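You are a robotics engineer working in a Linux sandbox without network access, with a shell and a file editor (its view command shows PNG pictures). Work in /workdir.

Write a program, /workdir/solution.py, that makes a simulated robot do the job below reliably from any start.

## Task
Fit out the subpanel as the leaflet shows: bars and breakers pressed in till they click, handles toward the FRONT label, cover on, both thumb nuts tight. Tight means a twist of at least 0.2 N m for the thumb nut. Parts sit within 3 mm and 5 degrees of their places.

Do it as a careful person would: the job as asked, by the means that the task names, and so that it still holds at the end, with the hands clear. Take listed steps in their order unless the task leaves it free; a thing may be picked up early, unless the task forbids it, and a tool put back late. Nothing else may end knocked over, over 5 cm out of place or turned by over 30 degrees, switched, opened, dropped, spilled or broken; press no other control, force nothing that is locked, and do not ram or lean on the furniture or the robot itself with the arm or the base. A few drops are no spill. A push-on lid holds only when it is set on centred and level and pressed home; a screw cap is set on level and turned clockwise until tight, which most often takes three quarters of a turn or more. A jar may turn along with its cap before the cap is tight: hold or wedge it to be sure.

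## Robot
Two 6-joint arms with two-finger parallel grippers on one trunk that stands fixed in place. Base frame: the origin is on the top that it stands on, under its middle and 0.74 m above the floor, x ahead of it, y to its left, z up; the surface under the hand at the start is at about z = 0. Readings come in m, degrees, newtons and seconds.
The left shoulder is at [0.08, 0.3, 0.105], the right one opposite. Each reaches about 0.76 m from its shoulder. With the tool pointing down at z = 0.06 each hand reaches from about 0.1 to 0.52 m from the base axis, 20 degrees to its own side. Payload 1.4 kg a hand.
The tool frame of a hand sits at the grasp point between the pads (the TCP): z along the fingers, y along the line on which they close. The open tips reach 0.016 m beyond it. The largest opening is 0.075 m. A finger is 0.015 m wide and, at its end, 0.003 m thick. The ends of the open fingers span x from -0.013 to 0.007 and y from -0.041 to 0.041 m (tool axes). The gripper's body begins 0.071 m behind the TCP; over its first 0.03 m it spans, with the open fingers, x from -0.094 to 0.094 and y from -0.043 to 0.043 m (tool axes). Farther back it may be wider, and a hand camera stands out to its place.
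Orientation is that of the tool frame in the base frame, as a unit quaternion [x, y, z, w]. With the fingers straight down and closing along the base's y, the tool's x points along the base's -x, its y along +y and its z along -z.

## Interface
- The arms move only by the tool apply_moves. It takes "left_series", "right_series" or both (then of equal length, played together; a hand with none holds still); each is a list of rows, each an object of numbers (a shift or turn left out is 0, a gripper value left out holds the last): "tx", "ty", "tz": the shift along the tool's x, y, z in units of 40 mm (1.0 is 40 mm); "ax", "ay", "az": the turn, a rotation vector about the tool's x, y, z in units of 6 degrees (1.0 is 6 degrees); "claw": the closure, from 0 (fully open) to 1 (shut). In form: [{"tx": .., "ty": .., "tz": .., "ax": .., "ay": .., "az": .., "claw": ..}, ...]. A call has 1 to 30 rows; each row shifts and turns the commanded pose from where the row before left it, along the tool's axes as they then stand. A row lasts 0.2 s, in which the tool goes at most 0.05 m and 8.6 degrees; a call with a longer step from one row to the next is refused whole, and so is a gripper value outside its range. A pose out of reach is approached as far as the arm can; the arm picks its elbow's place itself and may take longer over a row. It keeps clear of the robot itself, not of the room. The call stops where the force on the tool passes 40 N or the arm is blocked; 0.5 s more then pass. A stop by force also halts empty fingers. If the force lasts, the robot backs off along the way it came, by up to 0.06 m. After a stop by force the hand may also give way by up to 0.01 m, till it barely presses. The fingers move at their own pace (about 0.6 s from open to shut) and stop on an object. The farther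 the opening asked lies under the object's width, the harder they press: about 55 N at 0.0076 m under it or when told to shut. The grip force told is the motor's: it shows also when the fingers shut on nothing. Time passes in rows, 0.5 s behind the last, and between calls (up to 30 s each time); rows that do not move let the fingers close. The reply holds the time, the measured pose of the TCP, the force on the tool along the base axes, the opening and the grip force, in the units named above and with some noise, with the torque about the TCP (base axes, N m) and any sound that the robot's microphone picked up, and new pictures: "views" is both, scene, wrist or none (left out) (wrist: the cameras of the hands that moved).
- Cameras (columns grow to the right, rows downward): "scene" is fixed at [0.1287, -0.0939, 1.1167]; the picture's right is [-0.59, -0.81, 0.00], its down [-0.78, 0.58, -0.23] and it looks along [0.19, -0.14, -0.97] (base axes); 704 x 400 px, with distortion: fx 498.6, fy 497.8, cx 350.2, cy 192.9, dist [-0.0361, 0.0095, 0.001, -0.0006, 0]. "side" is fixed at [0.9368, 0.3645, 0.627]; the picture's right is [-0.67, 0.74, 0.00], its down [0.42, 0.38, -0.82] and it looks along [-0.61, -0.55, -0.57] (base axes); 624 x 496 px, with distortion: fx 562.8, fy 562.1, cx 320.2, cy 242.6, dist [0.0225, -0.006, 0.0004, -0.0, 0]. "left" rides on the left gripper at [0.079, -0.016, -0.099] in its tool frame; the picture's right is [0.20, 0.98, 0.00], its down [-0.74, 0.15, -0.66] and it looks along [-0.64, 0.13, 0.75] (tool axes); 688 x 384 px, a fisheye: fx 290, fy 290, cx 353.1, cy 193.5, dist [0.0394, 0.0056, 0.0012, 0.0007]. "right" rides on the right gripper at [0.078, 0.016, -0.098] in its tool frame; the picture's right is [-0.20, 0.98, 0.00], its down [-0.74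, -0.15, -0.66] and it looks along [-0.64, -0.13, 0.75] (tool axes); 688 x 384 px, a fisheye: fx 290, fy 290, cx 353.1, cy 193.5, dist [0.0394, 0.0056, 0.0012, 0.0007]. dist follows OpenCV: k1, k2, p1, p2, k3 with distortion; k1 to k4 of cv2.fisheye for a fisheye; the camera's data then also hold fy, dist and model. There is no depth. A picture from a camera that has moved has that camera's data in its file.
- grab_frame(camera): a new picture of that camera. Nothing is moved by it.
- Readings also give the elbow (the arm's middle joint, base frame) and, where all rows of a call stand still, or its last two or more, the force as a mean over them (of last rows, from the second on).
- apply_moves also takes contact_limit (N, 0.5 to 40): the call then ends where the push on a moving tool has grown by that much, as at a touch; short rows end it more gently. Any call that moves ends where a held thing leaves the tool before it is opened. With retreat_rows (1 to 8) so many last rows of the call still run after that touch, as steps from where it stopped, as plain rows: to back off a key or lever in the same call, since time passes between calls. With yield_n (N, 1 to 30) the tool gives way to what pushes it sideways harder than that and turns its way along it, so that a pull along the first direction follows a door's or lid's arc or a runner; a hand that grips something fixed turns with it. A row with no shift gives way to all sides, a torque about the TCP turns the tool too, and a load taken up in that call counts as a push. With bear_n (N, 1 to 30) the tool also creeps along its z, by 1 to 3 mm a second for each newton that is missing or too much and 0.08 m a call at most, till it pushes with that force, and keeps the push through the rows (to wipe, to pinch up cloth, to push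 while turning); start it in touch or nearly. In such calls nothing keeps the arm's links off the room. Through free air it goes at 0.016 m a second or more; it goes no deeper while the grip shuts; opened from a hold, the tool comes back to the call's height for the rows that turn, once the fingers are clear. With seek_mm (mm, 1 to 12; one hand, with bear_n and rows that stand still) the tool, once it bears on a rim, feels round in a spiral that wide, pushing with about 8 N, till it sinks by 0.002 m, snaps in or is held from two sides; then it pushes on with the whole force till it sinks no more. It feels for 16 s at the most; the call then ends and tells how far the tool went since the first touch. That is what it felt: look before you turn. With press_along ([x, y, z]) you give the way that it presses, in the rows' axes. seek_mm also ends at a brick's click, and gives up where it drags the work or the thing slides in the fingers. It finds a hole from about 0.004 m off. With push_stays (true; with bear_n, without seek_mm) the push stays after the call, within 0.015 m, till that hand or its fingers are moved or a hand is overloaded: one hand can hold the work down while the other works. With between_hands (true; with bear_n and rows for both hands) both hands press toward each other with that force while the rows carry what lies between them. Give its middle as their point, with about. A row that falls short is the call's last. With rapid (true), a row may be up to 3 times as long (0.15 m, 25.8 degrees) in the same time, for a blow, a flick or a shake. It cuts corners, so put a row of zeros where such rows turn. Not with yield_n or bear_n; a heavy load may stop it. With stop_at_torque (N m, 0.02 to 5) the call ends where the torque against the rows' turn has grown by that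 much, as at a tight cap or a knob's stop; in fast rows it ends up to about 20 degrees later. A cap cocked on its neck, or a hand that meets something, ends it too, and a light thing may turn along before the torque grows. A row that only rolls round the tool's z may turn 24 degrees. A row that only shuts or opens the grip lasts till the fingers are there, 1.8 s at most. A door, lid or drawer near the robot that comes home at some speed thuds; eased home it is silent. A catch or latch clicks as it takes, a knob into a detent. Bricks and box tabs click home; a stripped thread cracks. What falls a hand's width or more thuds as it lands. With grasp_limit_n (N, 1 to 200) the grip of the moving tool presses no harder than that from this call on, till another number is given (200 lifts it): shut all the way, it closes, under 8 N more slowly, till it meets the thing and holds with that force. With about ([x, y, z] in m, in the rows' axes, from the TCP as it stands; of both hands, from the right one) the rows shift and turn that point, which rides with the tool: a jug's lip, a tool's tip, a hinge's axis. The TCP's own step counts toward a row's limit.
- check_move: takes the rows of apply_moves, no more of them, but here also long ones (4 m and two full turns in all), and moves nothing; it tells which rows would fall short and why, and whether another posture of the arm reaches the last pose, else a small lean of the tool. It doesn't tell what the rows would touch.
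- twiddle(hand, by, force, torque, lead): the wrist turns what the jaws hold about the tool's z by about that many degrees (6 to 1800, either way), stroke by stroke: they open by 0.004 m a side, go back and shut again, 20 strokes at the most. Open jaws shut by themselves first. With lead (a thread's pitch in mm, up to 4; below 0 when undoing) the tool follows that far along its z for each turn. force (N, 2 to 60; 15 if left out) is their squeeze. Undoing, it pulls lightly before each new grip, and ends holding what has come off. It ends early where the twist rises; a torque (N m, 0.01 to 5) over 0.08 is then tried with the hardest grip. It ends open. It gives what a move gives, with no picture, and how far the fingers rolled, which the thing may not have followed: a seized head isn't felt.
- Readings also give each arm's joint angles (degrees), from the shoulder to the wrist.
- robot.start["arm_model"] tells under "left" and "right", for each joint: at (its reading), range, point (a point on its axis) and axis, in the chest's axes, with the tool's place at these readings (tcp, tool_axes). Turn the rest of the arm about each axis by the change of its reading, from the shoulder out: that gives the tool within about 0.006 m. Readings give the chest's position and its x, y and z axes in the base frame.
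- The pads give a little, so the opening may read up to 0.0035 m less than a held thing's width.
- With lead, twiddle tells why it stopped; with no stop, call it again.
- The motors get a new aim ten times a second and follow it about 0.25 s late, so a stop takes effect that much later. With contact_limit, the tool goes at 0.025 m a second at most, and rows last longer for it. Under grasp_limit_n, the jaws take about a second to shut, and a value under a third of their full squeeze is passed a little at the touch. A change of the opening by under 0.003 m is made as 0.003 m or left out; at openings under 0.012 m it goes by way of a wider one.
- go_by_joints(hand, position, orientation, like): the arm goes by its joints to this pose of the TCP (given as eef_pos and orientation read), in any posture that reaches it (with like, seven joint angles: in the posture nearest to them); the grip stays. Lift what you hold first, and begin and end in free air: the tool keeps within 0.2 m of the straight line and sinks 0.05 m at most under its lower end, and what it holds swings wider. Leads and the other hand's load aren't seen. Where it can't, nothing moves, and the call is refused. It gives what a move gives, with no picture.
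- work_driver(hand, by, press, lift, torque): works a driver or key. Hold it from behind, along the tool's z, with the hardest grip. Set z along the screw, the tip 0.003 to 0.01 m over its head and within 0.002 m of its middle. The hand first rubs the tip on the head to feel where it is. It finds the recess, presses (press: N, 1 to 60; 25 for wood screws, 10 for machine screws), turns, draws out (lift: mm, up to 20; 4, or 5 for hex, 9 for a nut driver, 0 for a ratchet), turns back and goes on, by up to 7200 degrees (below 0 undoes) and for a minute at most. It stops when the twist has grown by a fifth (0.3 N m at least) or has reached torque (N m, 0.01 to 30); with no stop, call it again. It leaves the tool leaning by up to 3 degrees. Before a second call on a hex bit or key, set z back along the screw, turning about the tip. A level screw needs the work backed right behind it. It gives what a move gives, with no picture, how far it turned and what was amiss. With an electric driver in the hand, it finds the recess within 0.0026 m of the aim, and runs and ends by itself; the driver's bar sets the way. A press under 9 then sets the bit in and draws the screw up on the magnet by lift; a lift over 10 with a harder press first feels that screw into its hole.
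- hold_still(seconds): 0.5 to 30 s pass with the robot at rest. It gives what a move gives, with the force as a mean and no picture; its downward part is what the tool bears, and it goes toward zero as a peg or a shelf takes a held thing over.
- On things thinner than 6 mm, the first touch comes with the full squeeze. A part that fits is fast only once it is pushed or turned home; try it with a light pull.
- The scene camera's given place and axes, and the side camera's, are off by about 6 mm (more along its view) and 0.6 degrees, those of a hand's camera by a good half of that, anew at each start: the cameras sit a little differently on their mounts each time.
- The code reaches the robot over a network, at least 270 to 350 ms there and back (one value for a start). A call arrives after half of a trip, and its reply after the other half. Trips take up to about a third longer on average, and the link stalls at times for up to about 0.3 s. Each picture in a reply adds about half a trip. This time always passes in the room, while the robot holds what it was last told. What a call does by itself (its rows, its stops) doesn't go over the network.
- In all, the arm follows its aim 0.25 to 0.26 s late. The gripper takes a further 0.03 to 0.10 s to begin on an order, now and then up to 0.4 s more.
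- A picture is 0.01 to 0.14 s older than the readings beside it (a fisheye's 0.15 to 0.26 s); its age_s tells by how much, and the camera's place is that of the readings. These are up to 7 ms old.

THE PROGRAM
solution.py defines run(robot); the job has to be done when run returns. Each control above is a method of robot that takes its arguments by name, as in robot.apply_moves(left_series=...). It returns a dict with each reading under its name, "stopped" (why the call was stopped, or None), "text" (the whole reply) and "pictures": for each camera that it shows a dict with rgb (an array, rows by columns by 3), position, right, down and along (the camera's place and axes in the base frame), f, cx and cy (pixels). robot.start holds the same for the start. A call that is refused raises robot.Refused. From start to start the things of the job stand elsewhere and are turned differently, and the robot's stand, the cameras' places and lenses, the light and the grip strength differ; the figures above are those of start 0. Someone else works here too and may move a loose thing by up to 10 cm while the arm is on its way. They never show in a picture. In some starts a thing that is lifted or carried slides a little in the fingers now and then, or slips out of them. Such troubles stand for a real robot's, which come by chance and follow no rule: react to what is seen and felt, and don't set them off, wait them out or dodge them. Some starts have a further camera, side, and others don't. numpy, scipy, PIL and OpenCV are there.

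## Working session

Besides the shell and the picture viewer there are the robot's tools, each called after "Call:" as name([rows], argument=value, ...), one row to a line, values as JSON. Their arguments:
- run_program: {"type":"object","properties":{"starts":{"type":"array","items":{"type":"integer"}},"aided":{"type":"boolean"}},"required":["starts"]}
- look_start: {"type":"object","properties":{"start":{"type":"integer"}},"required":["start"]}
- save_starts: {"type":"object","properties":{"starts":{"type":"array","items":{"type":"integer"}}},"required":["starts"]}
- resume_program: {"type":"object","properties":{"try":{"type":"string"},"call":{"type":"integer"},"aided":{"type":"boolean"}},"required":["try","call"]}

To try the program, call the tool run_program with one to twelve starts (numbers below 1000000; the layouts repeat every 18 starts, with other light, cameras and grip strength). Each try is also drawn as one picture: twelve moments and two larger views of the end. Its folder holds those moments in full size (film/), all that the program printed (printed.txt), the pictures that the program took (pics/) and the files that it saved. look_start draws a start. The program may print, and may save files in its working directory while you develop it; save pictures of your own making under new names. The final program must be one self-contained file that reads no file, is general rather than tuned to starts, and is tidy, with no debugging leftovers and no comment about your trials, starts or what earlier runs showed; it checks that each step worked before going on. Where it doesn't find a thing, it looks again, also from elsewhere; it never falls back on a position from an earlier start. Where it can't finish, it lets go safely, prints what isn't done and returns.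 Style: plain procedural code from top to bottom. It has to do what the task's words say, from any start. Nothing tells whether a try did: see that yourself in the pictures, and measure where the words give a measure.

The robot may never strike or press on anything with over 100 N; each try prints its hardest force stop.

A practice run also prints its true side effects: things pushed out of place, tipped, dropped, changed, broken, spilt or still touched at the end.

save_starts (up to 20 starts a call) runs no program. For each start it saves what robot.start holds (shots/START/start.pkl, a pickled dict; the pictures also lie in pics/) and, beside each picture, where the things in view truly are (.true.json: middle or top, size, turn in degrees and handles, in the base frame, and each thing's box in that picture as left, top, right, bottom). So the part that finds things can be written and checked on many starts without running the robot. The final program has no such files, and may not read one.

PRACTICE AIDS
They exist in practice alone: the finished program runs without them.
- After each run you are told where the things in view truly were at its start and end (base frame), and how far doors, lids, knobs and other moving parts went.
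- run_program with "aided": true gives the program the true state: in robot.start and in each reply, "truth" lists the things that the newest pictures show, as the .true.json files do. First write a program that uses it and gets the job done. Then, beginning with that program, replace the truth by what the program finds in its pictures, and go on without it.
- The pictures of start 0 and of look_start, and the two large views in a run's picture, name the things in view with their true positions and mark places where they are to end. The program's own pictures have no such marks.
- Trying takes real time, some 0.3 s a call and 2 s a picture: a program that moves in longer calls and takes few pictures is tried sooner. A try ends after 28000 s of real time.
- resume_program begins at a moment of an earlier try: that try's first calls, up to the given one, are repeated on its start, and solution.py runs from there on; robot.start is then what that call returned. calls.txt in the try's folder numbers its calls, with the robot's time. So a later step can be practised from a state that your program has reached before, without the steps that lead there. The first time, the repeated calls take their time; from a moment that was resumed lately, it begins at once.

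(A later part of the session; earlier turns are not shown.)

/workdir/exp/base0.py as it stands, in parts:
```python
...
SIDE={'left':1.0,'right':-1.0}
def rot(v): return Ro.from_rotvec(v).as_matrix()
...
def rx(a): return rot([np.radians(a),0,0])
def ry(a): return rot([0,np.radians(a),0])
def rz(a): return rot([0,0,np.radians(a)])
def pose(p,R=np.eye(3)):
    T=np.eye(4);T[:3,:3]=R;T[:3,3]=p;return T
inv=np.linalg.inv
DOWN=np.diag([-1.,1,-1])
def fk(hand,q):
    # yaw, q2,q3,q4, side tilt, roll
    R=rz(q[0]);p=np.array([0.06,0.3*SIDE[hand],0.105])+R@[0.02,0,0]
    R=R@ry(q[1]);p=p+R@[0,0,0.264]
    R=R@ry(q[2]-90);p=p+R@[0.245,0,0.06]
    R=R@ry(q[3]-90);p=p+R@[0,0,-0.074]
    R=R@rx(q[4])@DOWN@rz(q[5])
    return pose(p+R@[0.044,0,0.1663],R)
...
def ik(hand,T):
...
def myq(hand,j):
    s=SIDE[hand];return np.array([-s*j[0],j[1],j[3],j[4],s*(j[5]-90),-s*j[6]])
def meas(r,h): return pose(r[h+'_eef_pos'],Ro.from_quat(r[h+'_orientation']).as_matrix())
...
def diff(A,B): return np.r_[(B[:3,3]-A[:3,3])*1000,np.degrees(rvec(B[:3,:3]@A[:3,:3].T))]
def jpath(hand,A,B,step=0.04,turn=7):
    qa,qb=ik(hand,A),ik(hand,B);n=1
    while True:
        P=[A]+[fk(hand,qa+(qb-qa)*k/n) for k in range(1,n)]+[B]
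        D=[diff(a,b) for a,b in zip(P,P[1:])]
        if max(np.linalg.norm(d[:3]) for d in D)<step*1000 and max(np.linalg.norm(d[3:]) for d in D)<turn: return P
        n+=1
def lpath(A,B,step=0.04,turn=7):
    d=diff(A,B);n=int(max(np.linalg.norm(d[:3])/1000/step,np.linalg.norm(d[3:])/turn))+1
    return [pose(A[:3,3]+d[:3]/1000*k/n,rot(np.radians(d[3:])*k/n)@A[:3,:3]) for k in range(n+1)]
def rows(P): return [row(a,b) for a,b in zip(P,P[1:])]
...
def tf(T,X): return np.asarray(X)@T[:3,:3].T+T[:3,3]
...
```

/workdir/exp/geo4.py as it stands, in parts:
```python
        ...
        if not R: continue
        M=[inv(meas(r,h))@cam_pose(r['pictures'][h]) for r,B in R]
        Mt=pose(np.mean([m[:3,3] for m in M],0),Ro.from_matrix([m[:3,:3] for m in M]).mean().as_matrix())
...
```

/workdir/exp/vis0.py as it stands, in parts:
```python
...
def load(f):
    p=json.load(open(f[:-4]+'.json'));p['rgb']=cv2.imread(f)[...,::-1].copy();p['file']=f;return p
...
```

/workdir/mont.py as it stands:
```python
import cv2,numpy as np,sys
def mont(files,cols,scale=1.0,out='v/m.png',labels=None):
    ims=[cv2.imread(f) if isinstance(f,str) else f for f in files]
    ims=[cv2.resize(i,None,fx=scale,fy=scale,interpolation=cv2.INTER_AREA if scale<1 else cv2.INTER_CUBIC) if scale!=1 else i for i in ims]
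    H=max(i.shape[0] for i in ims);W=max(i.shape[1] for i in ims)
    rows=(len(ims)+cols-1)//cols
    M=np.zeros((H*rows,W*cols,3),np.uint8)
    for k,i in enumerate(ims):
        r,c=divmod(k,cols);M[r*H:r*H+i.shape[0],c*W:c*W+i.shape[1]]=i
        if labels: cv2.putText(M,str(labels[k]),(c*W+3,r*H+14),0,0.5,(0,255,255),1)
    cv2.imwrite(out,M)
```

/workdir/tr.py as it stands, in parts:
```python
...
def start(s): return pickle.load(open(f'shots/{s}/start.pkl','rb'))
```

View /workdir/v/m1.png

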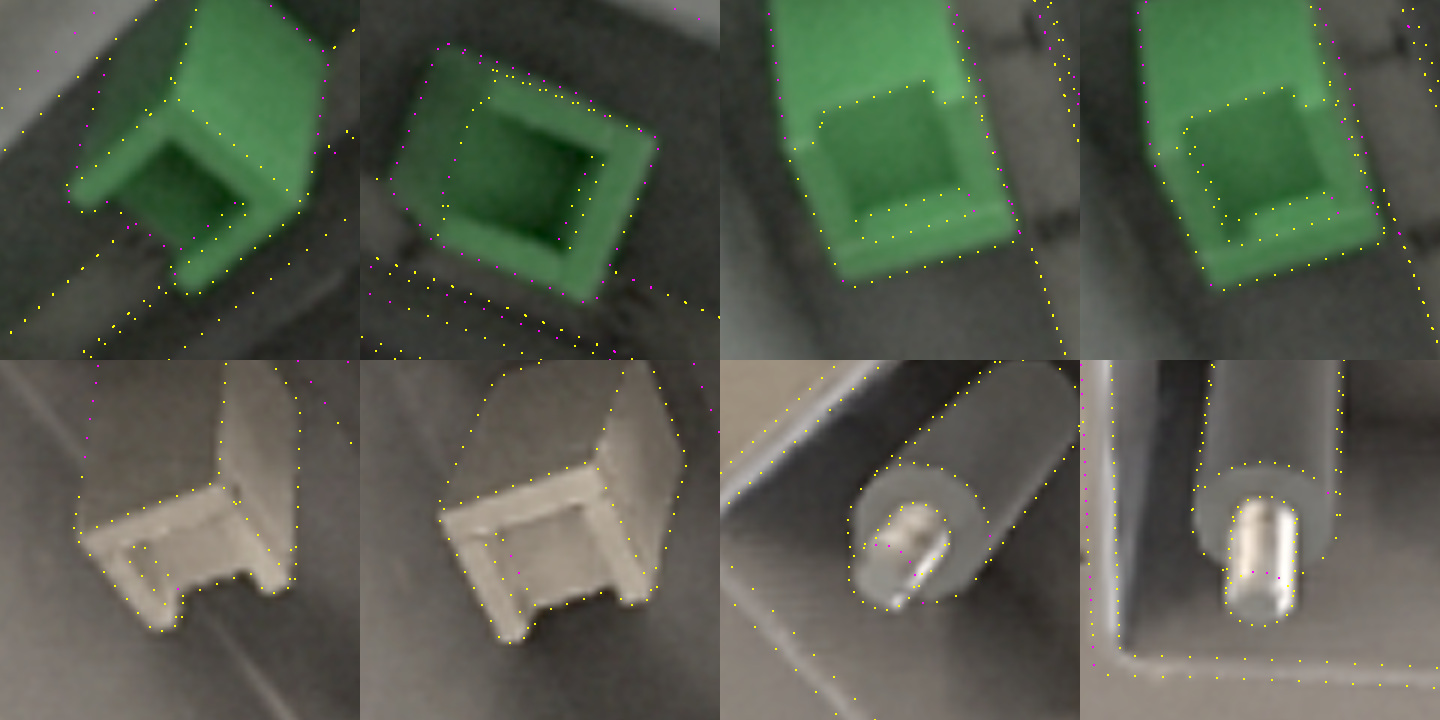

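```bash
cd /workdir; export OMP_NUM_THREADS=1 OPENBLAS_NUM_THREADS=1; cat > exp/arm2.py <<'E'
exec(open('/workdir/exp/vis0.py').read())
D=pickle.load(open('exp/cal3.pkl','rb'))
for d in D: d.pop('pic')
pickle.dump(D,open('exp/cal3s.pkl','wb'))
E
python3 exp/arm2.py; cat > exp/arm3.py <<'E'
exec(open('/workdir/exp/vis0.py').read())
D=pickle.load(open('exp/cal3s.pkl','rb'))
def frames(hand,q):
    O=[];A=[]
    R=np.eye(3);p=np.array([0.06,0.3*SIDE[hand],0.105]);O.append(p);A.append(R[:,2])
    R=rz(q[0]);p=p+R@[0.02,0,0];O.append(p);A.append(R[:,1])
    R=R@ry(q[1]);p=p+R@[0,0,0.264];O.append(p);A.append(R[:,1])
    R=R@ry(q[2]-90);p=p+R@[0.245,0,0.06];O.append(p);A.append(R[:,1])
    R=R@ry(q[3]-90);p=p+R@[0,0,-0.074];O.append(p);A.append(R[:,0])
    R=R@rx(q[4])@DOWN@rz(q[5]);O.append(p);A.append(R[:,2])
    return np.array(O),np.array(A),pose(p+R@[0.044,0,0.1663],R)
def torque(hand,q):
    O,A,T=frames(hand,q);m=[(O[1]+O[2])/2,(O[2]+O[3])/2,O[4],tf(T,[-.03,0,-.1])];w=[1.2,1.0,.7,.8];first=[2,3,4,6]
    return np.array([sum(np.cross(c-O[j],[0,0,-9.8*k])@A[j] for c,k,f in zip(m,w,first) if j<f) for j in range(6)])
def model(x,d):
    q=d['q'];h=d['h'];dq=x['off']+x['comp']*d['tau']+x['play']*np.tanh(d['tau']/.15)+x['lash']*d['dir']+x['gain']*(q-[0,0,90,70,0,0])/50
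    T=fk(h,q+dq);T0=fk(h,q)
    T[:3,3]=T[:3,3]+x['keep'][0]*(T0[:3,3]-T[:3,3])
    b=np.array([.06,.3*SIDE[h],0]);B=pose(b+x['bp']/1000,rot(np.radians(x['br'])))@pose(-b)
    T[:3,3]+=rz(q[0])@x['arm']/1000
    return B@T@pose(x['mp']/1000,rot(np.radians(x['mr'])))@d['Mt']
SZ=dict(off=6,comp=6,play=6,lash=6,gain=6,keep=1,bp=3,br=3,mp=3,mr=3,arm=3);SG=dict(off=4,comp=1,play=1,lash=1,gain=1,keep=1,bp=8,br=1,mp=5,mr=.5,arm=10)
def fit(R,use):
    def un(v):
        x={k:np.zeros(n) for k,n in SZ.items()};o=0
        for k in use: x[k]=v[o:o+SZ[k]]*SG[k];o+=SZ[k]
        return x
    res=lambda v:np.r_[np.ravel([diff(d['C']@inv(d['Mt']),model(un(v),d)@inv(d['Mt']))*[1,1,1,3,3,3] for d in R]),v*.5]
    n=sum(SZ[k] for k in use);o=least_squares(res,np.zeros(n),loss='soft_l1',max_nfev=15)
    e=o.fun[:-n].reshape(-1,6)/[1,1,1,3,3,3]
    print('  ',np.abs(e).mean(0).round(2),{k:un(o.x)[k].round(2).tolist() for k in use});return e
if __name__=='__main__':
  for s,h in ((10,'right'),(14,'left'),(14,'right'),(13,'left'),(13,'right')):
    R=[d for d in D if d['s']==s and d['h']==h];print(s,h)
    for d in R:
        d['tau']=torque(h,d['q']);d['dir']=np.tanh((ik(h,d['B'])-d['q'])/.15)
    for use in (['off','mp','mr'],['off','mp','mr','bp','br'],['off','mp','mr','bp','br','comp'],['off','mp','mr','bp','br','comp','play'],['off','mp','mr','bp','br','comp','play','lash']): fit(R,use)
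E
time python3 exp/arm3.py
```

```text
10 right
   [1.37 1.73 2.99 0.17 0.27 0.14] {'off': [-0.5, -2.73, 3.31, -3.63, -0.22, 4.15], 'mp': [-5.14, 1.72, -4.27], 'mr': [-0.29, -0.2, 0.04]}
   [0.44 0.49 0.3  0.14 0.23 0.11] {'off': [0.16, -0.31, -1.13, -1.58, -0.17, 4.8], 'mp': [-4.83, 2.15, 3.54], 'mr': [-0.17, -0.15, 0.05], 'bp': [-12.06, -2.97, -4.68], 'br': [-0.09, -0.15, 0.01]}
   [0.37 0.45 0.28 0.09 0.19 0.11] {'off': [0.14, -0.53, -0.37, -2.21, -0.13, 4.8], 'mp': [-4.58, 2.16, 5.09], 'mr': [-0.15, -0.06, 0.05], 'bp': [-10.45, -3.15, -0.69], 'br': [-0.14, -0.58, 0.01], 'comp': [0.0, 0.09, 0.01, 0.5, 1.16, 1.71]}
   [0.36 0.42 0.26 0.08 0.17 0.11] {'off': [0.12, -0.63, -0.22, -2.39, -0.12, 4.77], 'mp': [-4.57, 2.22, 5.02], 'mr': [-0.16, -0.06, 0.05], 'bp': [-10.28, -3.15, 0.1], 'br': [-0.15, -0.58, 0.01], 'comp': [-0.0, 0.08, 0.03, 0.29, -0.3, 0.07], 'play': [-0.0, 0.12, -0.01, 0.13, 0.35, 0.29]}
   [0.34 0.36 0.28 0.07 0.17 0.1 ] {'off': [0.12, -0.61, -0.23, -2.26, -0.1, 4.79], 'mp': [-4.71, 2.17, 4.81], 'mr': [-0.15, -0.08, 0.05], 'bp': [-10.14, -3.33, -0.65], 'br': [-0.18, -0.59, 0.01], 'comp': [0.0, 0.07, 0.01, 0.27, -0.38, 0.08], 'play': [0.0, 0.11, -0.01, 0.12, 0.33, 0.25], 'lash': [-0.09, -0.01, -0.03, -0.03, -0.05, 0.0]}
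14 left
   [0.66 0.66 1.26 0.22 0.28 0.16] {'off': [0.21, -1.01, 1.89, -1.57, -1.15, -1.45], 'mp': [4.64, -2.52, -10.67], 'mr': [-0.75, -0.29, -0.0]}
   [0.56 0.45 0.46 0.11 0.2  0.12] {'off': [0.79, -0.17, 0.28, -0.72, -1.81, -1.05], 'mp': [4.26, -2.06, -9.59], 'mr': [-0.63, -0.26, -0.0], 'bp': [-3.39, 2.06, -1.69], 'br': [0.44, -0.6, 0.05]}
   [0.5  0.42 0.3  0.08 0.13 0.13] {'off': [0.79, -0.63, 1.49, -0.9, -1.89, -1.05], 'mp': [4.52, -2.03, -8.32], 'mr': [-0.66, -0.19, -0.0], 'bp': [-1.13, -0.29, -1.63], 'br': [-0.13, -1.1, 0.05], 'comp': [-0.0, 0.09, -0.15, 0.68, 1.38, -0.31]}
   [0.49 0.42 0.31 0.08 0.13 0.13] {'off': [0.78, -0.57, 1.35, -1.02, -1.87, -1.05], 'mp': [4.49, -2.0, -8.3], 'mr': [-0.67, -0.2, -0.0], 'bp': [-1.36, -0.05, -1.06], 'br': [-0.09, -1.05, 0.05], 'comp': [-0.0, 0.08, -0.12, 0.5, 0.3, -0.03], 'play': [0.0, -0.04, 0.08, 0.08, 0.24, -0.13]}
   [0.44 0.31 0.28 0.09 0.12 0.09] {'off': [0.74, -0.17, 0.94, -0.97, -1.89, -1.07], 'mp': [4.37, -2.05, -8.68], 'mr': [-0.66, -0.2, -0.0], 'bp': [-1.5, 0.55, -1.36], 'br': [-0.17, -1.17, 0.05], 'comp': [-0.0, 0.07, -0.08, 0.42, 0.23, -0.04], 'play': [-0.0, -0.01, 0.06, 0.09, 0.27, -0.26], 'lash': [-0.11, -0.02, -0.03, -0.02, -0.06, -0.02]}
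14 right
   [0.93 1.09 1.17 0.19 0.2  0.14] {'off': [0.71, 1.01, -1.51, 1.64, -3.48, 2.13], 'mp': [2.01, 3.36, 3.61], 'mr': [-0.4, 0.04, 0.01]}
   [0.7  0.52 0.57 0.14 0.2  0.12] {'off': [1.05, 0.06, -0.68, 1.8, -2.87, 2.65], 'mp': [1.45, 2.8, 1.32], 'mr': [-0.35, 0.01, 0.02], 'bp': [7.55, -0.34, -2.82], 'br': [-0.52, -0.49, 0.07]}
   [0.61 0.46 0.5  0.11 0.17 0.12] {'off': [1.05, -0.01, 0.54, 1.42, -2.85, 2.65], 'mp': [1.77, 2.87, 2.8], 'mr': [-0.34, 0.01, 0.02], 'bp': [9.01, 1.29, -0.64], 'br': [-0.09, -0.89, 0.07], 'comp': [0.0, 0.06, -0.14, 0.69, 1.04, 0.39]}
   [0.6  0.48 0.49 0.11 0.17 0.12] {'off': [1.04, -0.0, 0.58, 1.24, -2.86, 2.64], 'mp': [1.8, 2.92, 2.83], 'mr': [-0.36, 0.01, 0.02], 'bp': [9.0, 1.32, 0.16], 'br': [-0.08, -0.9, 0.06], 'comp': [0.0, 0.06, -0.12, 0.46, 0.56, -0.01], 'play': [0.0, -0.0, 0.04, 0.11, 0.13, 0.12]}
   [0.38 0.33 0.42 0.1  0.17 0.07] {'off': [1.1, 0.19, 0.53, 1.22, -2.86, 2.71], 'mp': [1.83, 2.76, 2.49], 'mr': [-0.35, 0.0, 0.02], 'bp': [9.04, 0.82, 0.04], 'br': [-0.05, -0.95, 0.07], 'comp': [-0.0, 0.06, -0.13, 0.37, 0.29, -0.02], 'play': [0.0, 0.01, 0.03, 0.13, 0.21, 0.0], 'lash': [-0.14, -0.05, -0.02, -0.04, -0.02, -0.05]}
13 left
   [1.66 2.72 1.78 0.61 0.55 0.28] {'off': [-2.53, -1.74, 2.5, -4.69, 1.69, -1.34], 'mp': [-0.82, -0.08, 3.58], 'mr': [-0.22, -0.1, -0.02]}
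   [0.5  0.38 0.33 0.1  0.19 0.12] {'off': [0.49, 0.8, 0.04, -3.8, 0.15, 1.25], 'mp': [-1.75, 0.44, 3.15], 'mr': [-0.08, 0.08, 0.02], 'bp': [-17.09, -3.99, -1.96], 'br': [-0.04, -1.41, 0.03]}
   [0.51 0.34 0.32 0.11 0.17 0.11] {'off': [0.48, 0.57, 0.29, -3.74, 0.04, 1.24], 'mp': [-1.57, 0.52, 4.14], 'mr': [-0.1, 0.14, 0.02], 'bp': [-15.79, -5.3, -2.12], 'br': [-0.37, -1.67, 0.03], 'comp': [-0.0, 0.04, -0.02, 0.21, 1.11, -0.08]}
   [0.51 0.33 0.32 0.1  0.17 0.12] {'off': [0.45, 0.51, 0.31, -3.72, 0.06, 1.21], 'mp': [-1.54, 0.52, 4.25], 'mr': [-0.09, 0.15, 0.01], 'bp': [-15.87, -4.89, -2.08], 'br': [-0.29, -1.61, 0.03], 'comp': [0.0, 0.04, -0.04, 0.34, 0.09, -0.0], 'play': [0.0, 0.03, 0.02, -0.05, 0.25, -0.06]}
   [0.4  0.33 0.3  0.1  0.16 0.08] {'off': [0.46, 0.51, 0.21, -3.66, 0.08, 1.23], 'mp': [-1.65, 0.45, 4.39], 'mr': [-0.08, 0.15, 0.02], 'bp': [-15.87, -5.1, -2.31], 'br': [-0.34, -1.64, 0.03], 'comp': [-0.0, 0.04, -0.02, 0.33, 0.04, -0.02], 'play': [0.0, 0.03, 0.01, -0.05, 0.24, -0.1], 'lash': [-0.09, -0.01, -0.03, -0.04, -0.05, 0.01]}
13 right
   [1.2  1.14 1.   0.35 0.49 0.15] {'off': [2.13, -1.11, 1.42, -2.42, -2.36, 1.99], 'mp': [1.59, 0.17, -7.08], 'mr': [0.02, -0.42, 0.03]}
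   [0.76 0.49 0.51 0.13 0.33 0.11] {'off': [0.77, -0.17, -0.33, -1.36, -1.73, 0.9], 'mp': [0.78, 0.26, -4.96], 'mr': [-0.22, -0.31, 0.01], 'bp': [-5.48, 0.25, -3.59], 'br': [-0.33, -0.77, 0.05]}
   [0.75 0.51 0.45 0.1  0.29 0.11] {'off': [0.81, -0.48, 0.21, -1.57, -1.72, 0.95], 'mp': [1.03, 0.19, -3.58], 'mr': [-0.17, -0.26, 0.01], 'bp': [-3.98, 1.61, -1.96], 'br': [0.03, -1.09, 0.05], 'comp': [0.0, 0.09, -0.03, 0.42, 1.17, 1.05]}
   [0.75 0.51 0.44 0.1  0.29 0.1 ] {'off': [0.82, -0.43, 0.23, -1.67, -1.73, 0.97], 'mp': [1.05, 0.2, -3.48], 'mr': [-0.18, -0.26, 0.01], 'bp': [-3.98, 1.57, -1.39], 'br': [0.04, -1.1, 0.05], 'comp': [0.0, 0.09, -0.02, 0.29, 0.79, 0.07], 'play': [-0.0, -0.03, 0.01, 0.06, 0.1, 0.43]}
   [0.74 0.48 0.45 0.1  0.29 0.1 ] {'off': [0.78, -0.46, 0.39, -1.74, -1.72, 0.95], 'mp': [1.07, 0.13, -3.69], 'mr': [-0.19, -0.28, 0.01], 'bp': [-3.89, 1.76, -1.23], 'br': [0.03, -1.11, 0.05], 'comp': [-0.0, 0.1, -0.03, 0.29, 0.78, 0.07], 'play': [-0.0, -0.03, 0.02, 0.06, 0.04, 0.46], 'lash': [-0.07, -0.02, 0.01, 0.02, -0.08, -0.01]}
real	1m3.372s
user	1m2.132s
sys	0m0.075s
```

```bash
cd /workdir
cat exp/base0.py - > solution.py <<'E'
LOG=[]
def run(robot):
    r=robot.start
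    C={h:meas(r,h) for h in SIDE}
    def go(h,B,tag,views='none',still=0,lin=False,**k):
        nonlocal r
        P=jpath(h,C[h],B) if not lin else lpath(C[h],B,.005)
        rr=rows(P)+[dict(tx=0)]*still
        for x in rr: x.update(k)
        r=robot.apply_moves(**{h+'_series':rr},views=views)
        C[h]=B;LOG.append((tag,h,r,B))
    for h in SIDE:
        go(h,pose([.3,.3*SIDE[h],.15],DOWN),'home')
        for c in (0,.25,.5,.75,1,0):
            go(h,C[h],'open',claw=c);go(h,C[h],'finger',views='wrist',claw=c)
    h='right'
    for B in (pose([.28,-.3,.12],DOWN),pose([.42,-.15,.1],rz(70)@DOWN)):
        go(h,B,'at');q=ik(h,B)
        for a in list(range(0,9))+list(range(7,-9,-1))+list(range(-7,5)):
            go(h,fk(h,q+a*np.array([.1,.15,.15,.2,.2,.2])),'stair')
        for k in range(4): go(h,C[h],'wait',still=4)
        go(h,B,'back')
    h='right'
    E=[t for t in r['truth'] if t['name'].startswith('subp')] or [t for t in robot.start['truth'] if t['name'].startswith('subp')]
    E=E[0]['centre']
    for R,dy in ((DOWN,0),(rz(90)@DOWN,.0127*2)):
        go(h,pose([E[0]-.022,E[1]+dy,.12],R),'above',claw=1)
        go(h,pose([E[0]-.022,E[1]+dy,.045],R),'near',still=2,views='wrist')
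        for z in (.03,.025,.02,.01,0,-.01,-.02,0,.02,.04):
            go(h,pose([E[0]-.022,E[1]+dy,z],R),'press',still=3,lin=True,views='wrist' if z in(0,-.02) else 'none')
            print(z,r['stopped'],r[h+'_eef_pos'],r.get(h+'_mean force'),r[h+'_wrist_torque'])
            if r['stopped']: C[h]=meas(r,h);break
        go(h,pose([E[0]-.022,E[1]+dy,.12],R),'above',lin=True)
    pickle.dump(LOG,open('log.pkl','wb'))
E
```

```text
(no output)
```

Call:
run_program(starts=[10,4], aided=true)

```text
start 10: the program ran to its end; ended at 179 s after 132 calls; force stops 2, the hardest at 41 N; side effects: none; picture: runs/007_start10/film.png
truly, at the start (base frame, m): subpanel enclosure middle [0.295, -0.29, 0.033], turned -90.0 degrees; panel cover middle [0.487, -0.317, 0.01], turned -89.0 degrees; brass ground bar middle [0.471, -0.088, 0.008], turned -99.0 degrees; silver neutral bar middle [0.442, -0.559, 0.008], turned -97.0 degrees; green double breaker middle [0.365, -0.542, 0.033], turned -67.0 degrees; red twenty amp breaker middle [0.202, -0.071, 0.033], turned -91.0 degrees; red twenty amp breaker middle [0.251, -0.506, 0.033], turned -82.0 degrees; blue fifteen amp breaker middle [0.265, -0.025, 0.033], turned -90.0 degrees; yellow twenty five amp breaker middle [0.369, -0.081, 0.012], turned 91.0 degrees; blue fifteen amp breaker middle [0.153, -0.561, 0.033], turned -69.0 degrees; blue fifteen amp breaker middle [0.187, 0.095, 0.012], turned -55.0 degrees; red twenty amp breaker middle [0.388, -0.019, 0.033], turned -84.0 degrees; yellow twenty five amp breaker middle [0.198, -0.617, 0.033], turned -89.0 degrees; red twenty amp breaker middle [0.375, 0.066, 0.033], turned -84.0 degrees; blue fifteen amp breaker middle [0.332,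 -0.625, 0.033], turned -71.0 degrees; thumb nut middle [0.556, -0.092, 0.008], turned -113.0 degrees
truly, at the end (base frame, m): subpanel enclosure middle [0.295, -0.29, 0.033], turned -90.0 degrees; panel cover middle [0.487, -0.317, 0.01], turned -89.0 degrees; brass ground bar middle [0.471, -0.088, 0.008], turned -99.0 degrees; silver neutral bar middle [0.442, -0.559, 0.008], turned -97.0 degrees; green double breaker middle [0.365, -0.542, 0.033], turned -67.0 degrees; red twenty amp breaker middle [0.202, -0.071, 0.033], turned -91.0 degrees; red twenty amp breaker middle [0.251, -0.506, 0.033], turned -82.0 degrees; blue fifteen amp breaker middle [0.265, -0.025, 0.033], turned -90.0 degrees; yellow twenty five amp breaker middle [0.369, -0.081, 0.012], turned 91.0 degrees; blue fifteen amp breaker middle [0.153, -0.561, 0.033], turned -69.0 degrees; blue fifteen amp breaker middle [0.187, 0.095, 0.012], turned -55.0 degrees; red twenty amp breaker middle [0.388, -0.019, 0.033], turned -84.0 degrees; yellow twenty five amp breaker middle [0.198, -0.617, 0.033], turned -89.0 degrees; red twenty amp breaker middle [0.375, 0.066, 0.033], turned -84.0 degrees; blue fifteen amp breaker middle [0.332, -0.625, 0.033], turned -71.0 degrees; thumb nut middle [0.556, -0.092, 0.008], turned -113.0 degrees
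0.03 None [0.272, -0.2896, 0.0332] [0.03, 0.2, 1.05] [-0.02, -0.01, 0.0]
0.025 None [0.2714, -0.2894, 0.0279] [-0.09, 0.13, 1.11] [0.01, 0.01, -0.02]
0.02 None [0.2719, -0.2897, 0.0267] [0.06, 0.57, 6.75] [0.0, 0.01, -0.02]
0.01 None [0.2719, -0.2895, 0.0265] [0.41, -0.05, 16.01] [0.02, 0.08, -0.02]
0 None [0.2718, -0.2897, 0.0263] [0.39, -0.07, 24.75] [0.01, 0.09, 0.02]
-0.01 None [0.269, -0.2893, 0.0231] [-0.41, -0.29, 31.28] [0.0, 0.09, 0.02]
-0.02 stopped in row 5 (right hand): the force on the tool passed its limit at 41 N (the readings are from after the stop); the commanded pose is now the measured one [0.2658, -0.2899, 0.0271] [-0.17, -0.72, 40.6] [-0.03, 0.04, 0.01]
0.03 None [0.277, -0.2636, 0.0282] [0.17, -0.21, 0.8] [0.0, 0.02, 0.01]
0.025 None [0.2775, -0.2635, 0.0254] [-0.64, 0.28, 5.2] [0.04, -0.01, 0.01]
0.02 None [0.2775, -0.2637, 0.0253] [-0.95, 0.75, 8.23] [0.0, 0.1, 0.0]
0.01 None [0.2775, -0.2639, 0.025] [-2.5, 2.75, 19.26] [0.0, 0.09, -0.02]
0 None [0.2765, -0.2642, 0.0228] [-4.99, 3.85, 27.27] [-0.06, 0.1, -0.02]
-0.01 None [0.2747, -0.2645, 0.0213] [-7.35, 4.94, 35.63] [-0.04, 0.07, 0.02]
-0.02 stopped in row 3 (right hand): the force on the tool passed its limit at 41 N (the readings are from after the stop); the commanded pose is now the measured one [0.2681, -0.268, 0.0255] None [0.09, 0.03, -0.04]

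start 4: the program ran to its end; ended at 175 s after 131 calls; force stops 2, the hardest at 42 N; side effects: none; picture: runs/007_start4/film.png
truly, at the start (base frame, m): subpanel enclosure middle [0.25, -0.283, 0.033], turned -88.0 degrees; panel cover middle [0.445, -0.29, 0.01], turned -90.0 degrees; brass ground bar middle [0.395, -0.038, 0.005], turned -62.0 degrees; silver neutral bar middle [0.513, -0.528, 0.008], turned -108.0 degrees; green double breaker middle [0.352, -0.536, 0.033], turned -97.0 degrees; red twenty amp breaker middle [0.214, -0.072, 0.033], turned -80.0 degrees; red twenty amp breaker middle [0.242, -0.493, 0.033], turned -83.0 degrees; blue fifteen amp breaker middle [0.12, -0.075, 0.033], turned -80.0 degrees; yellow twenty five amp breaker middle [0.317, -0.074, 0.033], turned -89.0 degrees; blue fifteen amp breaker middle [0.122, -0.559, 0.033], turned -97.0 degrees; blue fifteen amp breaker middle [0.173, -0.022, 0.033], turned -92.0 degrees; red twenty amp breaker middle [0.316, -0.027, 0.033], turned -82.0 degrees; yellow twenty five amp breaker middle [0.153, -0.635, 0.033], turned -87.0 degrees; red twenty amp breaker middle [0.272, 0.041, 0.033], turned -108.0 degrees; blue fifteen amp breaker middle [0.26, -0.622, 0.033], turned -83.0 degrees; thumb nut middle [0.454, 0.004, 0.008], turned -110.0 degrees
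truly, at the end (base frame, m): subpanel enclosure middle [0.25, -0.283, 0.033], turned -88.0 degrees; panel cover middle [0.445, -0.29, 0.01], turned -90.0 degrees; brass ground bar middle [0.395, -0.038, 0.005], turned -62.0 degrees; silver neutral bar middle [0.513, -0.528, 0.008], turned -108.0 degrees; green double breaker middle [0.352, -0.536, 0.033], turned -97.0 degrees; red twenty amp breaker middle [0.214, -0.072, 0.033], turned -80.0 degrees; red twenty amp breaker middle [0.242, -0.493, 0.033], turned -83.0 degrees; blue fifteen amp breaker middle [0.12, -0.075, 0.033], turned -80.0 degrees; yellow twenty five amp breaker middle [0.317, -0.074, 0.033], turned -89.0 degrees; blue fifteen amp breaker middle [0.122, -0.559, 0.033], turned -97.0 degrees; blue fifteen amp breaker middle [0.173, -0.022, 0.033], turned -92.0 degrees; red twenty amp breaker middle [0.316, -0.027, 0.033], turned -82.0 degrees; yellow twenty five amp breaker middle [0.153, -0.635, 0.033], turned -87.0 degrees; red twenty amp breaker middle [0.272, 0.041, 0.033], turned -108.0 degrees; blue fifteen amp breaker middle [0.26, -0.622, 0.033], turned -83.0 degrees; thumb nut middle [0.454, 0.004, 0.008], turned -110.0 degrees
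0.03 None [0.2276, -0.2833, 0.0321] [-0.01, 0.2, 0.79] [0.0, -0.01, -0.02]
0.025 None [0.2276, -0.2833, 0.0272] [0.38, 0.38, 0.95] [-0.01, 0.04, 0.04]
0.02 None [0.2278, -0.2833, 0.0269] [0.37, 0.57, 7.0] [-0.04, 0.02, -0.03]
0.01 None [0.2277, -0.2834, 0.0266] [0.06, 0.35, 17.36] [0.01, 0.04, -0.01]
0 None [0.2261, -0.2834, 0.0244] [0.1, 0.21, 27.83] [-0.02, 0.03, 0.0]
-0.01 None [0.2255, -0.2834, 0.0236] [-1.17, 0.0, 38.44] [-0.03, 0.03, 0.01]
-0.02 stopped in row 2 (right hand): the force on the tool passed its limit at 42 N (the readings are from after the stop); the commanded pose is now the measured one [0.2204, -0.2839, 0.0273] None [-0.02, 0.03, -0.01]
0.03 None [0.2342, -0.2558, 0.0292] [-0.28, 0.34, 0.78] [0.02, -0.03, 0.0]
0.025 None [0.234, -0.2556, 0.0243] [-0.39, -0.09, 0.58] [0.0, 0.04, 0.01]
0.02 None [0.2341, -0.2558, 0.0231] [-1.2, 1.07, 7.77] [0.04, 0.03, -0.04]
0.01 None [0.2342, -0.2556, 0.0228] [-3.3, 2.11, 17.94] [0.08, 0.01, -0.01]
0 None [0.2334, -0.2559, 0.0209] [-5.6, 3.46, 28.87] [0.19, -0.05, 0.05]
-0.01 stopped in row 5 (right hand): the force on the tool passed its limit at 42 N (the readings are from after the stop); the commanded pose is now the measured one [0.2257, -0.2598, 0.0237] [-9.53, 3.86, 38.75] [0.03, 0.03, 0.08]
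```

```bash
cd /workdir; export OMP_NUM_THREADS=1; cat > exp/id1.py <<'E'
exec(open('/workdir/exp/arm3.py').read().split("if __name__")[0])
def jac(h,q):
    O,A,T=frames(h,q);return np.r_[np.cross(A,T[:3,3]-O).T,A.T]
def qm(r,h):
    q=myq(h,r[h+'_joint angles']);J=jac(h,q);d=diff(fk(h,q),meas(r,h));J=np.r_[J[:3]*1000*np.pi/180/.06,J[3:]/.05,np.eye(6)/.04]
    return q+np.linalg.lstsq(J,np.r_[d[:3]/.06,d[3:]/.05,np.zeros(6)],rcond=None)[0]
im=np.full((620,1500,3),255,np.uint8)
for n,s in enumerate((10,4)):
    L=pickle.load(open(f'runs/007_start{s}/log.pkl','rb'))
    S=[(ik(h,B),qm(r,h),t) for t,h,r,B in L if t in('stair','wait')];m=len(S)//2
    for k in (0,1):
        c=np.array([x[0] for x in S[k*m:k*m+m]]);q=np.array([x[1] for x in S[k*m:k*m+m]])
        for j in range(6):
            o=np.array([125+250*j,155+310*n]);P=(np.c_[c[:,j]-c[0,j],-(q[:,j]-c[0,j])]*65+o).astype(np.int32)
            cv2.polylines(im,[P],False,(255*k,0,255-255*k),1,cv2.LINE_AA);cv2.line(im,o+[-110,110],o+[110,-110],(0,160,0))
            for p in P: cv2.circle(im,p,2,(255*k,0,255-255*k))
    for t,h,r,B in L:
        if t in('press','near') and not r['stopped']:
            q=qm(r,h);e=ik(h,B)-q;F=r.get(h+'_mean force');tau=-jac(h,q).T@np.r_[F,r[h+'_wrist_torque']]
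            if F[2]>5: print(s,e.round(2),tau.round(2),(tau/np.radians(e)).round(0))
    print([round(r[h+'_width'],4) for t,h,r,B in L if t=='finger'])
cv2.imwrite('v/m1.png',im)
E
python3 exp/id1.py
```

```text
10 [-0.08  1.24  0.47 -1.35  0.02 -0.13] [-0.1   1.29  1.29 -0.28 -0.11 -0.05] [  70.   60.  159.   12. -368.   19.]
10 [-0.14  2.29  1.84 -3.77  0.02 -0.15] [ 0.03  3.03  3.07 -0.66 -0.04 -0.02] [-14.  76.  96.  10. -94.   7.]
10 [-0.08  3.44  3.15 -6.26  0.02 -0.13] [-0.    4.69  4.7  -1.05 -0.04  0.02] [   1.   78.   85.   10. -154.  -10.]
10 [-0.15  4.31  3.9  -8.59 -0.05 -0.11] [ 0.04  5.8   5.5  -1.62 -0.02  0.03] [-14.  77.  81.  11.  21. -16.]
10 [ 0.16  0.19  0.    1.11  0.01 -0.28] [-0.09  1.01  1.   -0.15  0.1  -0.01] [  -34.   310. 41097.    -8.   474.     3.]
10 [ 0.21  0.74  0.72 -0.12  0.01 -0.26] [-0.2   1.47  1.51 -0.33  0.13 -0.03] [-54. 114. 120. 152. 931.   8.]
10 [-0.16  1.87  2.04 -2.52  0.58 -0.65] [-0.67  3.59  3.69 -0.61  0.22 -0.11] [244. 110. 103.  14.  22.  10.]
10 [-0.33  2.9   3.08 -4.81  0.79 -0.84] [-0.99  4.94  4.7  -1.21  0.31 -0.21] [173.  97.  87.  14.  23.  14.]
10 [-0.61  4.23  4.03 -7.39  1.07 -1.07] [-1.34  6.38  5.85 -1.74  0.38 -0.27] [126.  86.  83.  14.  21.  14.]
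[0.075, 0.056, 0.0381, 0.019, 0.0, 0.0749, 0.075, 0.056, 0.0381, 0.019, 0.0, 0.075]
4 [-0.1   1.22  0.77 -1.57  0.14  0.21] [-0.06  1.05  1.45 -0.22 -0.07 -0.05] [ 34.  49. 107.   8. -30. -15.]
4 [-0.09  2.29  2.31 -4.25  0.15  0.22] [-0.05  2.55  3.29 -0.75 -0.12 -0.02] [ 31.  64.  81.  10. -47.  -6.]
4 [-0.12  2.99  3.59 -6.92  0.15  0.2 ] [-0.03  4.07  5.17 -1.26 -0.1  -0.01] [ 16.  78.  82.  10. -38.  -2.]
4 [-0.12  4.28  4.86 -9.66  0.14  0.2 ] [-0.03  5.5   6.65 -2.08 -0.1   0.01] [ 14.  74.  78.  12. -43.   4.]
4 [ 0.12  0.3   0.61  0.58  0.31 -0.19] [-0.2   1.15  1.49 -0.26  0.01 -0.09] [-96. 218. 141. -25.   3.  25.]
4 [ 0.02  1.37  2.24 -2.14  0.37 -0.29] [-0.5   2.65  3.28 -0.7   0.08 -0.14] [-1210.   111.    84.    19.    13.    27.]
4 [-0.24  2.11  3.68 -4.85  0.64 -0.51] [-0.9   4.3   5.18 -1.16  0.1  -0.18] [215. 117.  81.  14.   9.  20.]
[0.075, 0.0559, 0.0381, 0.019, 0.0, 0.075, 0.075, 0.0559, 0.0381, 0.019, 0.0, 0.075]
```

View /workdir/v/m1.png

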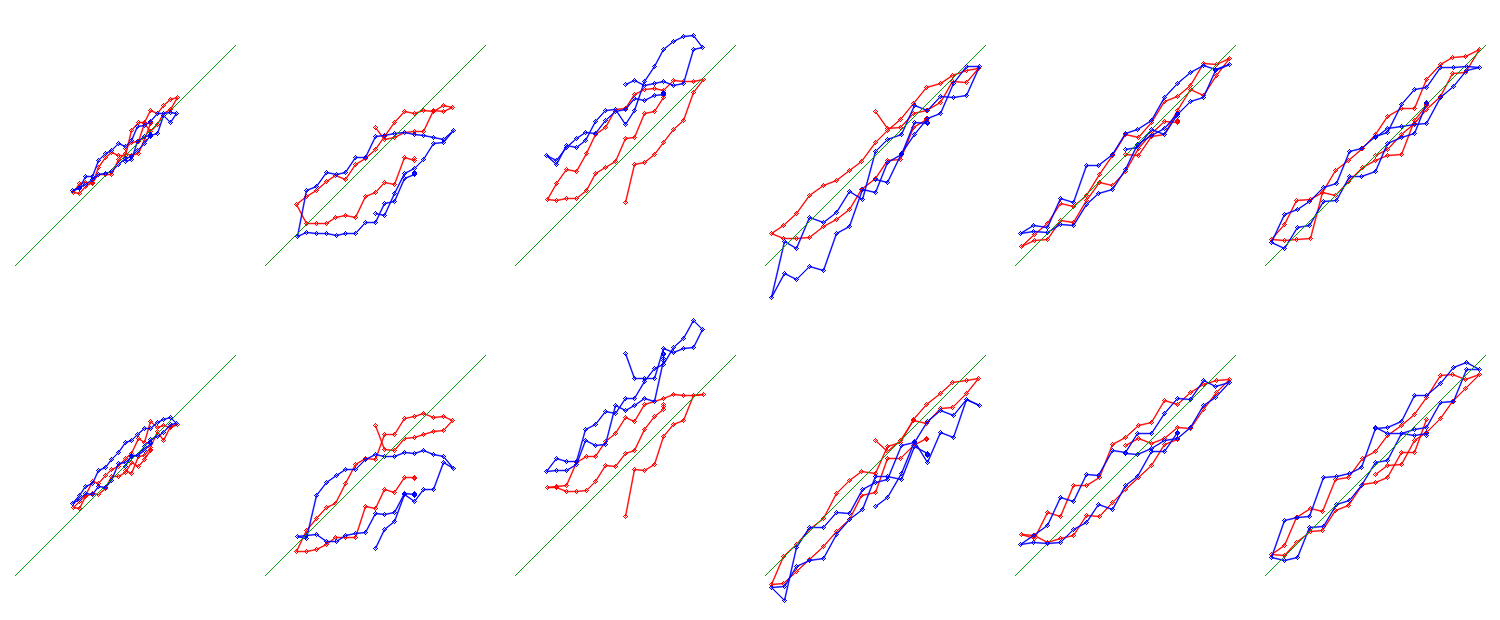

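```bash
cd /workdir
cat > /tmp/t.py <<'E'
exec(open('/workdir/exp/vis0.py').read())
L=pickle.load(open('runs/007_start10/log.pkl','rb'))
F=[r['pictures'][h]['rgb'][...,::-1] for t,h,r,B in L if t=='finger' and h=='right']
g=lambda x:(255*np.clip(x/160.,0,1)**0.7).astype(np.uint8)
def grid(im,x0,y0,z):
    im=cv2.resize(im,None,fx=z,fy=z,interpolation=cv2.INTER_CUBIC)
    for x in range(0,700,50): cv2.line(im,(int((x-x0+.5)*z),0),(int((x-x0+.5)*z),8),(0,255,255));cv2.putText(im,str(x),(int((x-x0)*z)-10,20),0,.4,(0,255,255))
    for y in range(0,400,50): cv2.line(im,(0,int((y-y0+.5)*z)),(8,int((y-y0+.5)*z)),(0,255,255));cv2.putText(im,str(y),(10,int((y-y0)*z)+4),0,.4,(0,255,255))
    return im
a=grid(g(F[0][120:384,140:580]),140,120,2);b=grid(g(F[4][120:384,210:510]),210,120,2)
s=cv2.imread(sorted(glob.glob('runs/005_start0/pics/*side.png'))[2]);t=cv2.imread(sorted(glob.glob('runs/005_start0/pics/*scene.png'))[2])
S=[cv2.resize(g(cv2.imread(f)[20:180,20:240]),None,fx=2.2,fy=2.2,interpolation=cv2.INTER_CUBIC) for f in sorted(glob.glob('runs/005_start0/pics/*side.png'))[1:4]]
top=np.hstack([a,b]);bot=np.hstack(S);bot=np.pad(bot,((0,0),(0,top.shape[1]-bot.shape[1]),(0,0)))
cv2.imwrite('v/m1.png',np.vstack([top,bot]))
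E
python3 /tmp/t.py
```

```text
(no output)
```

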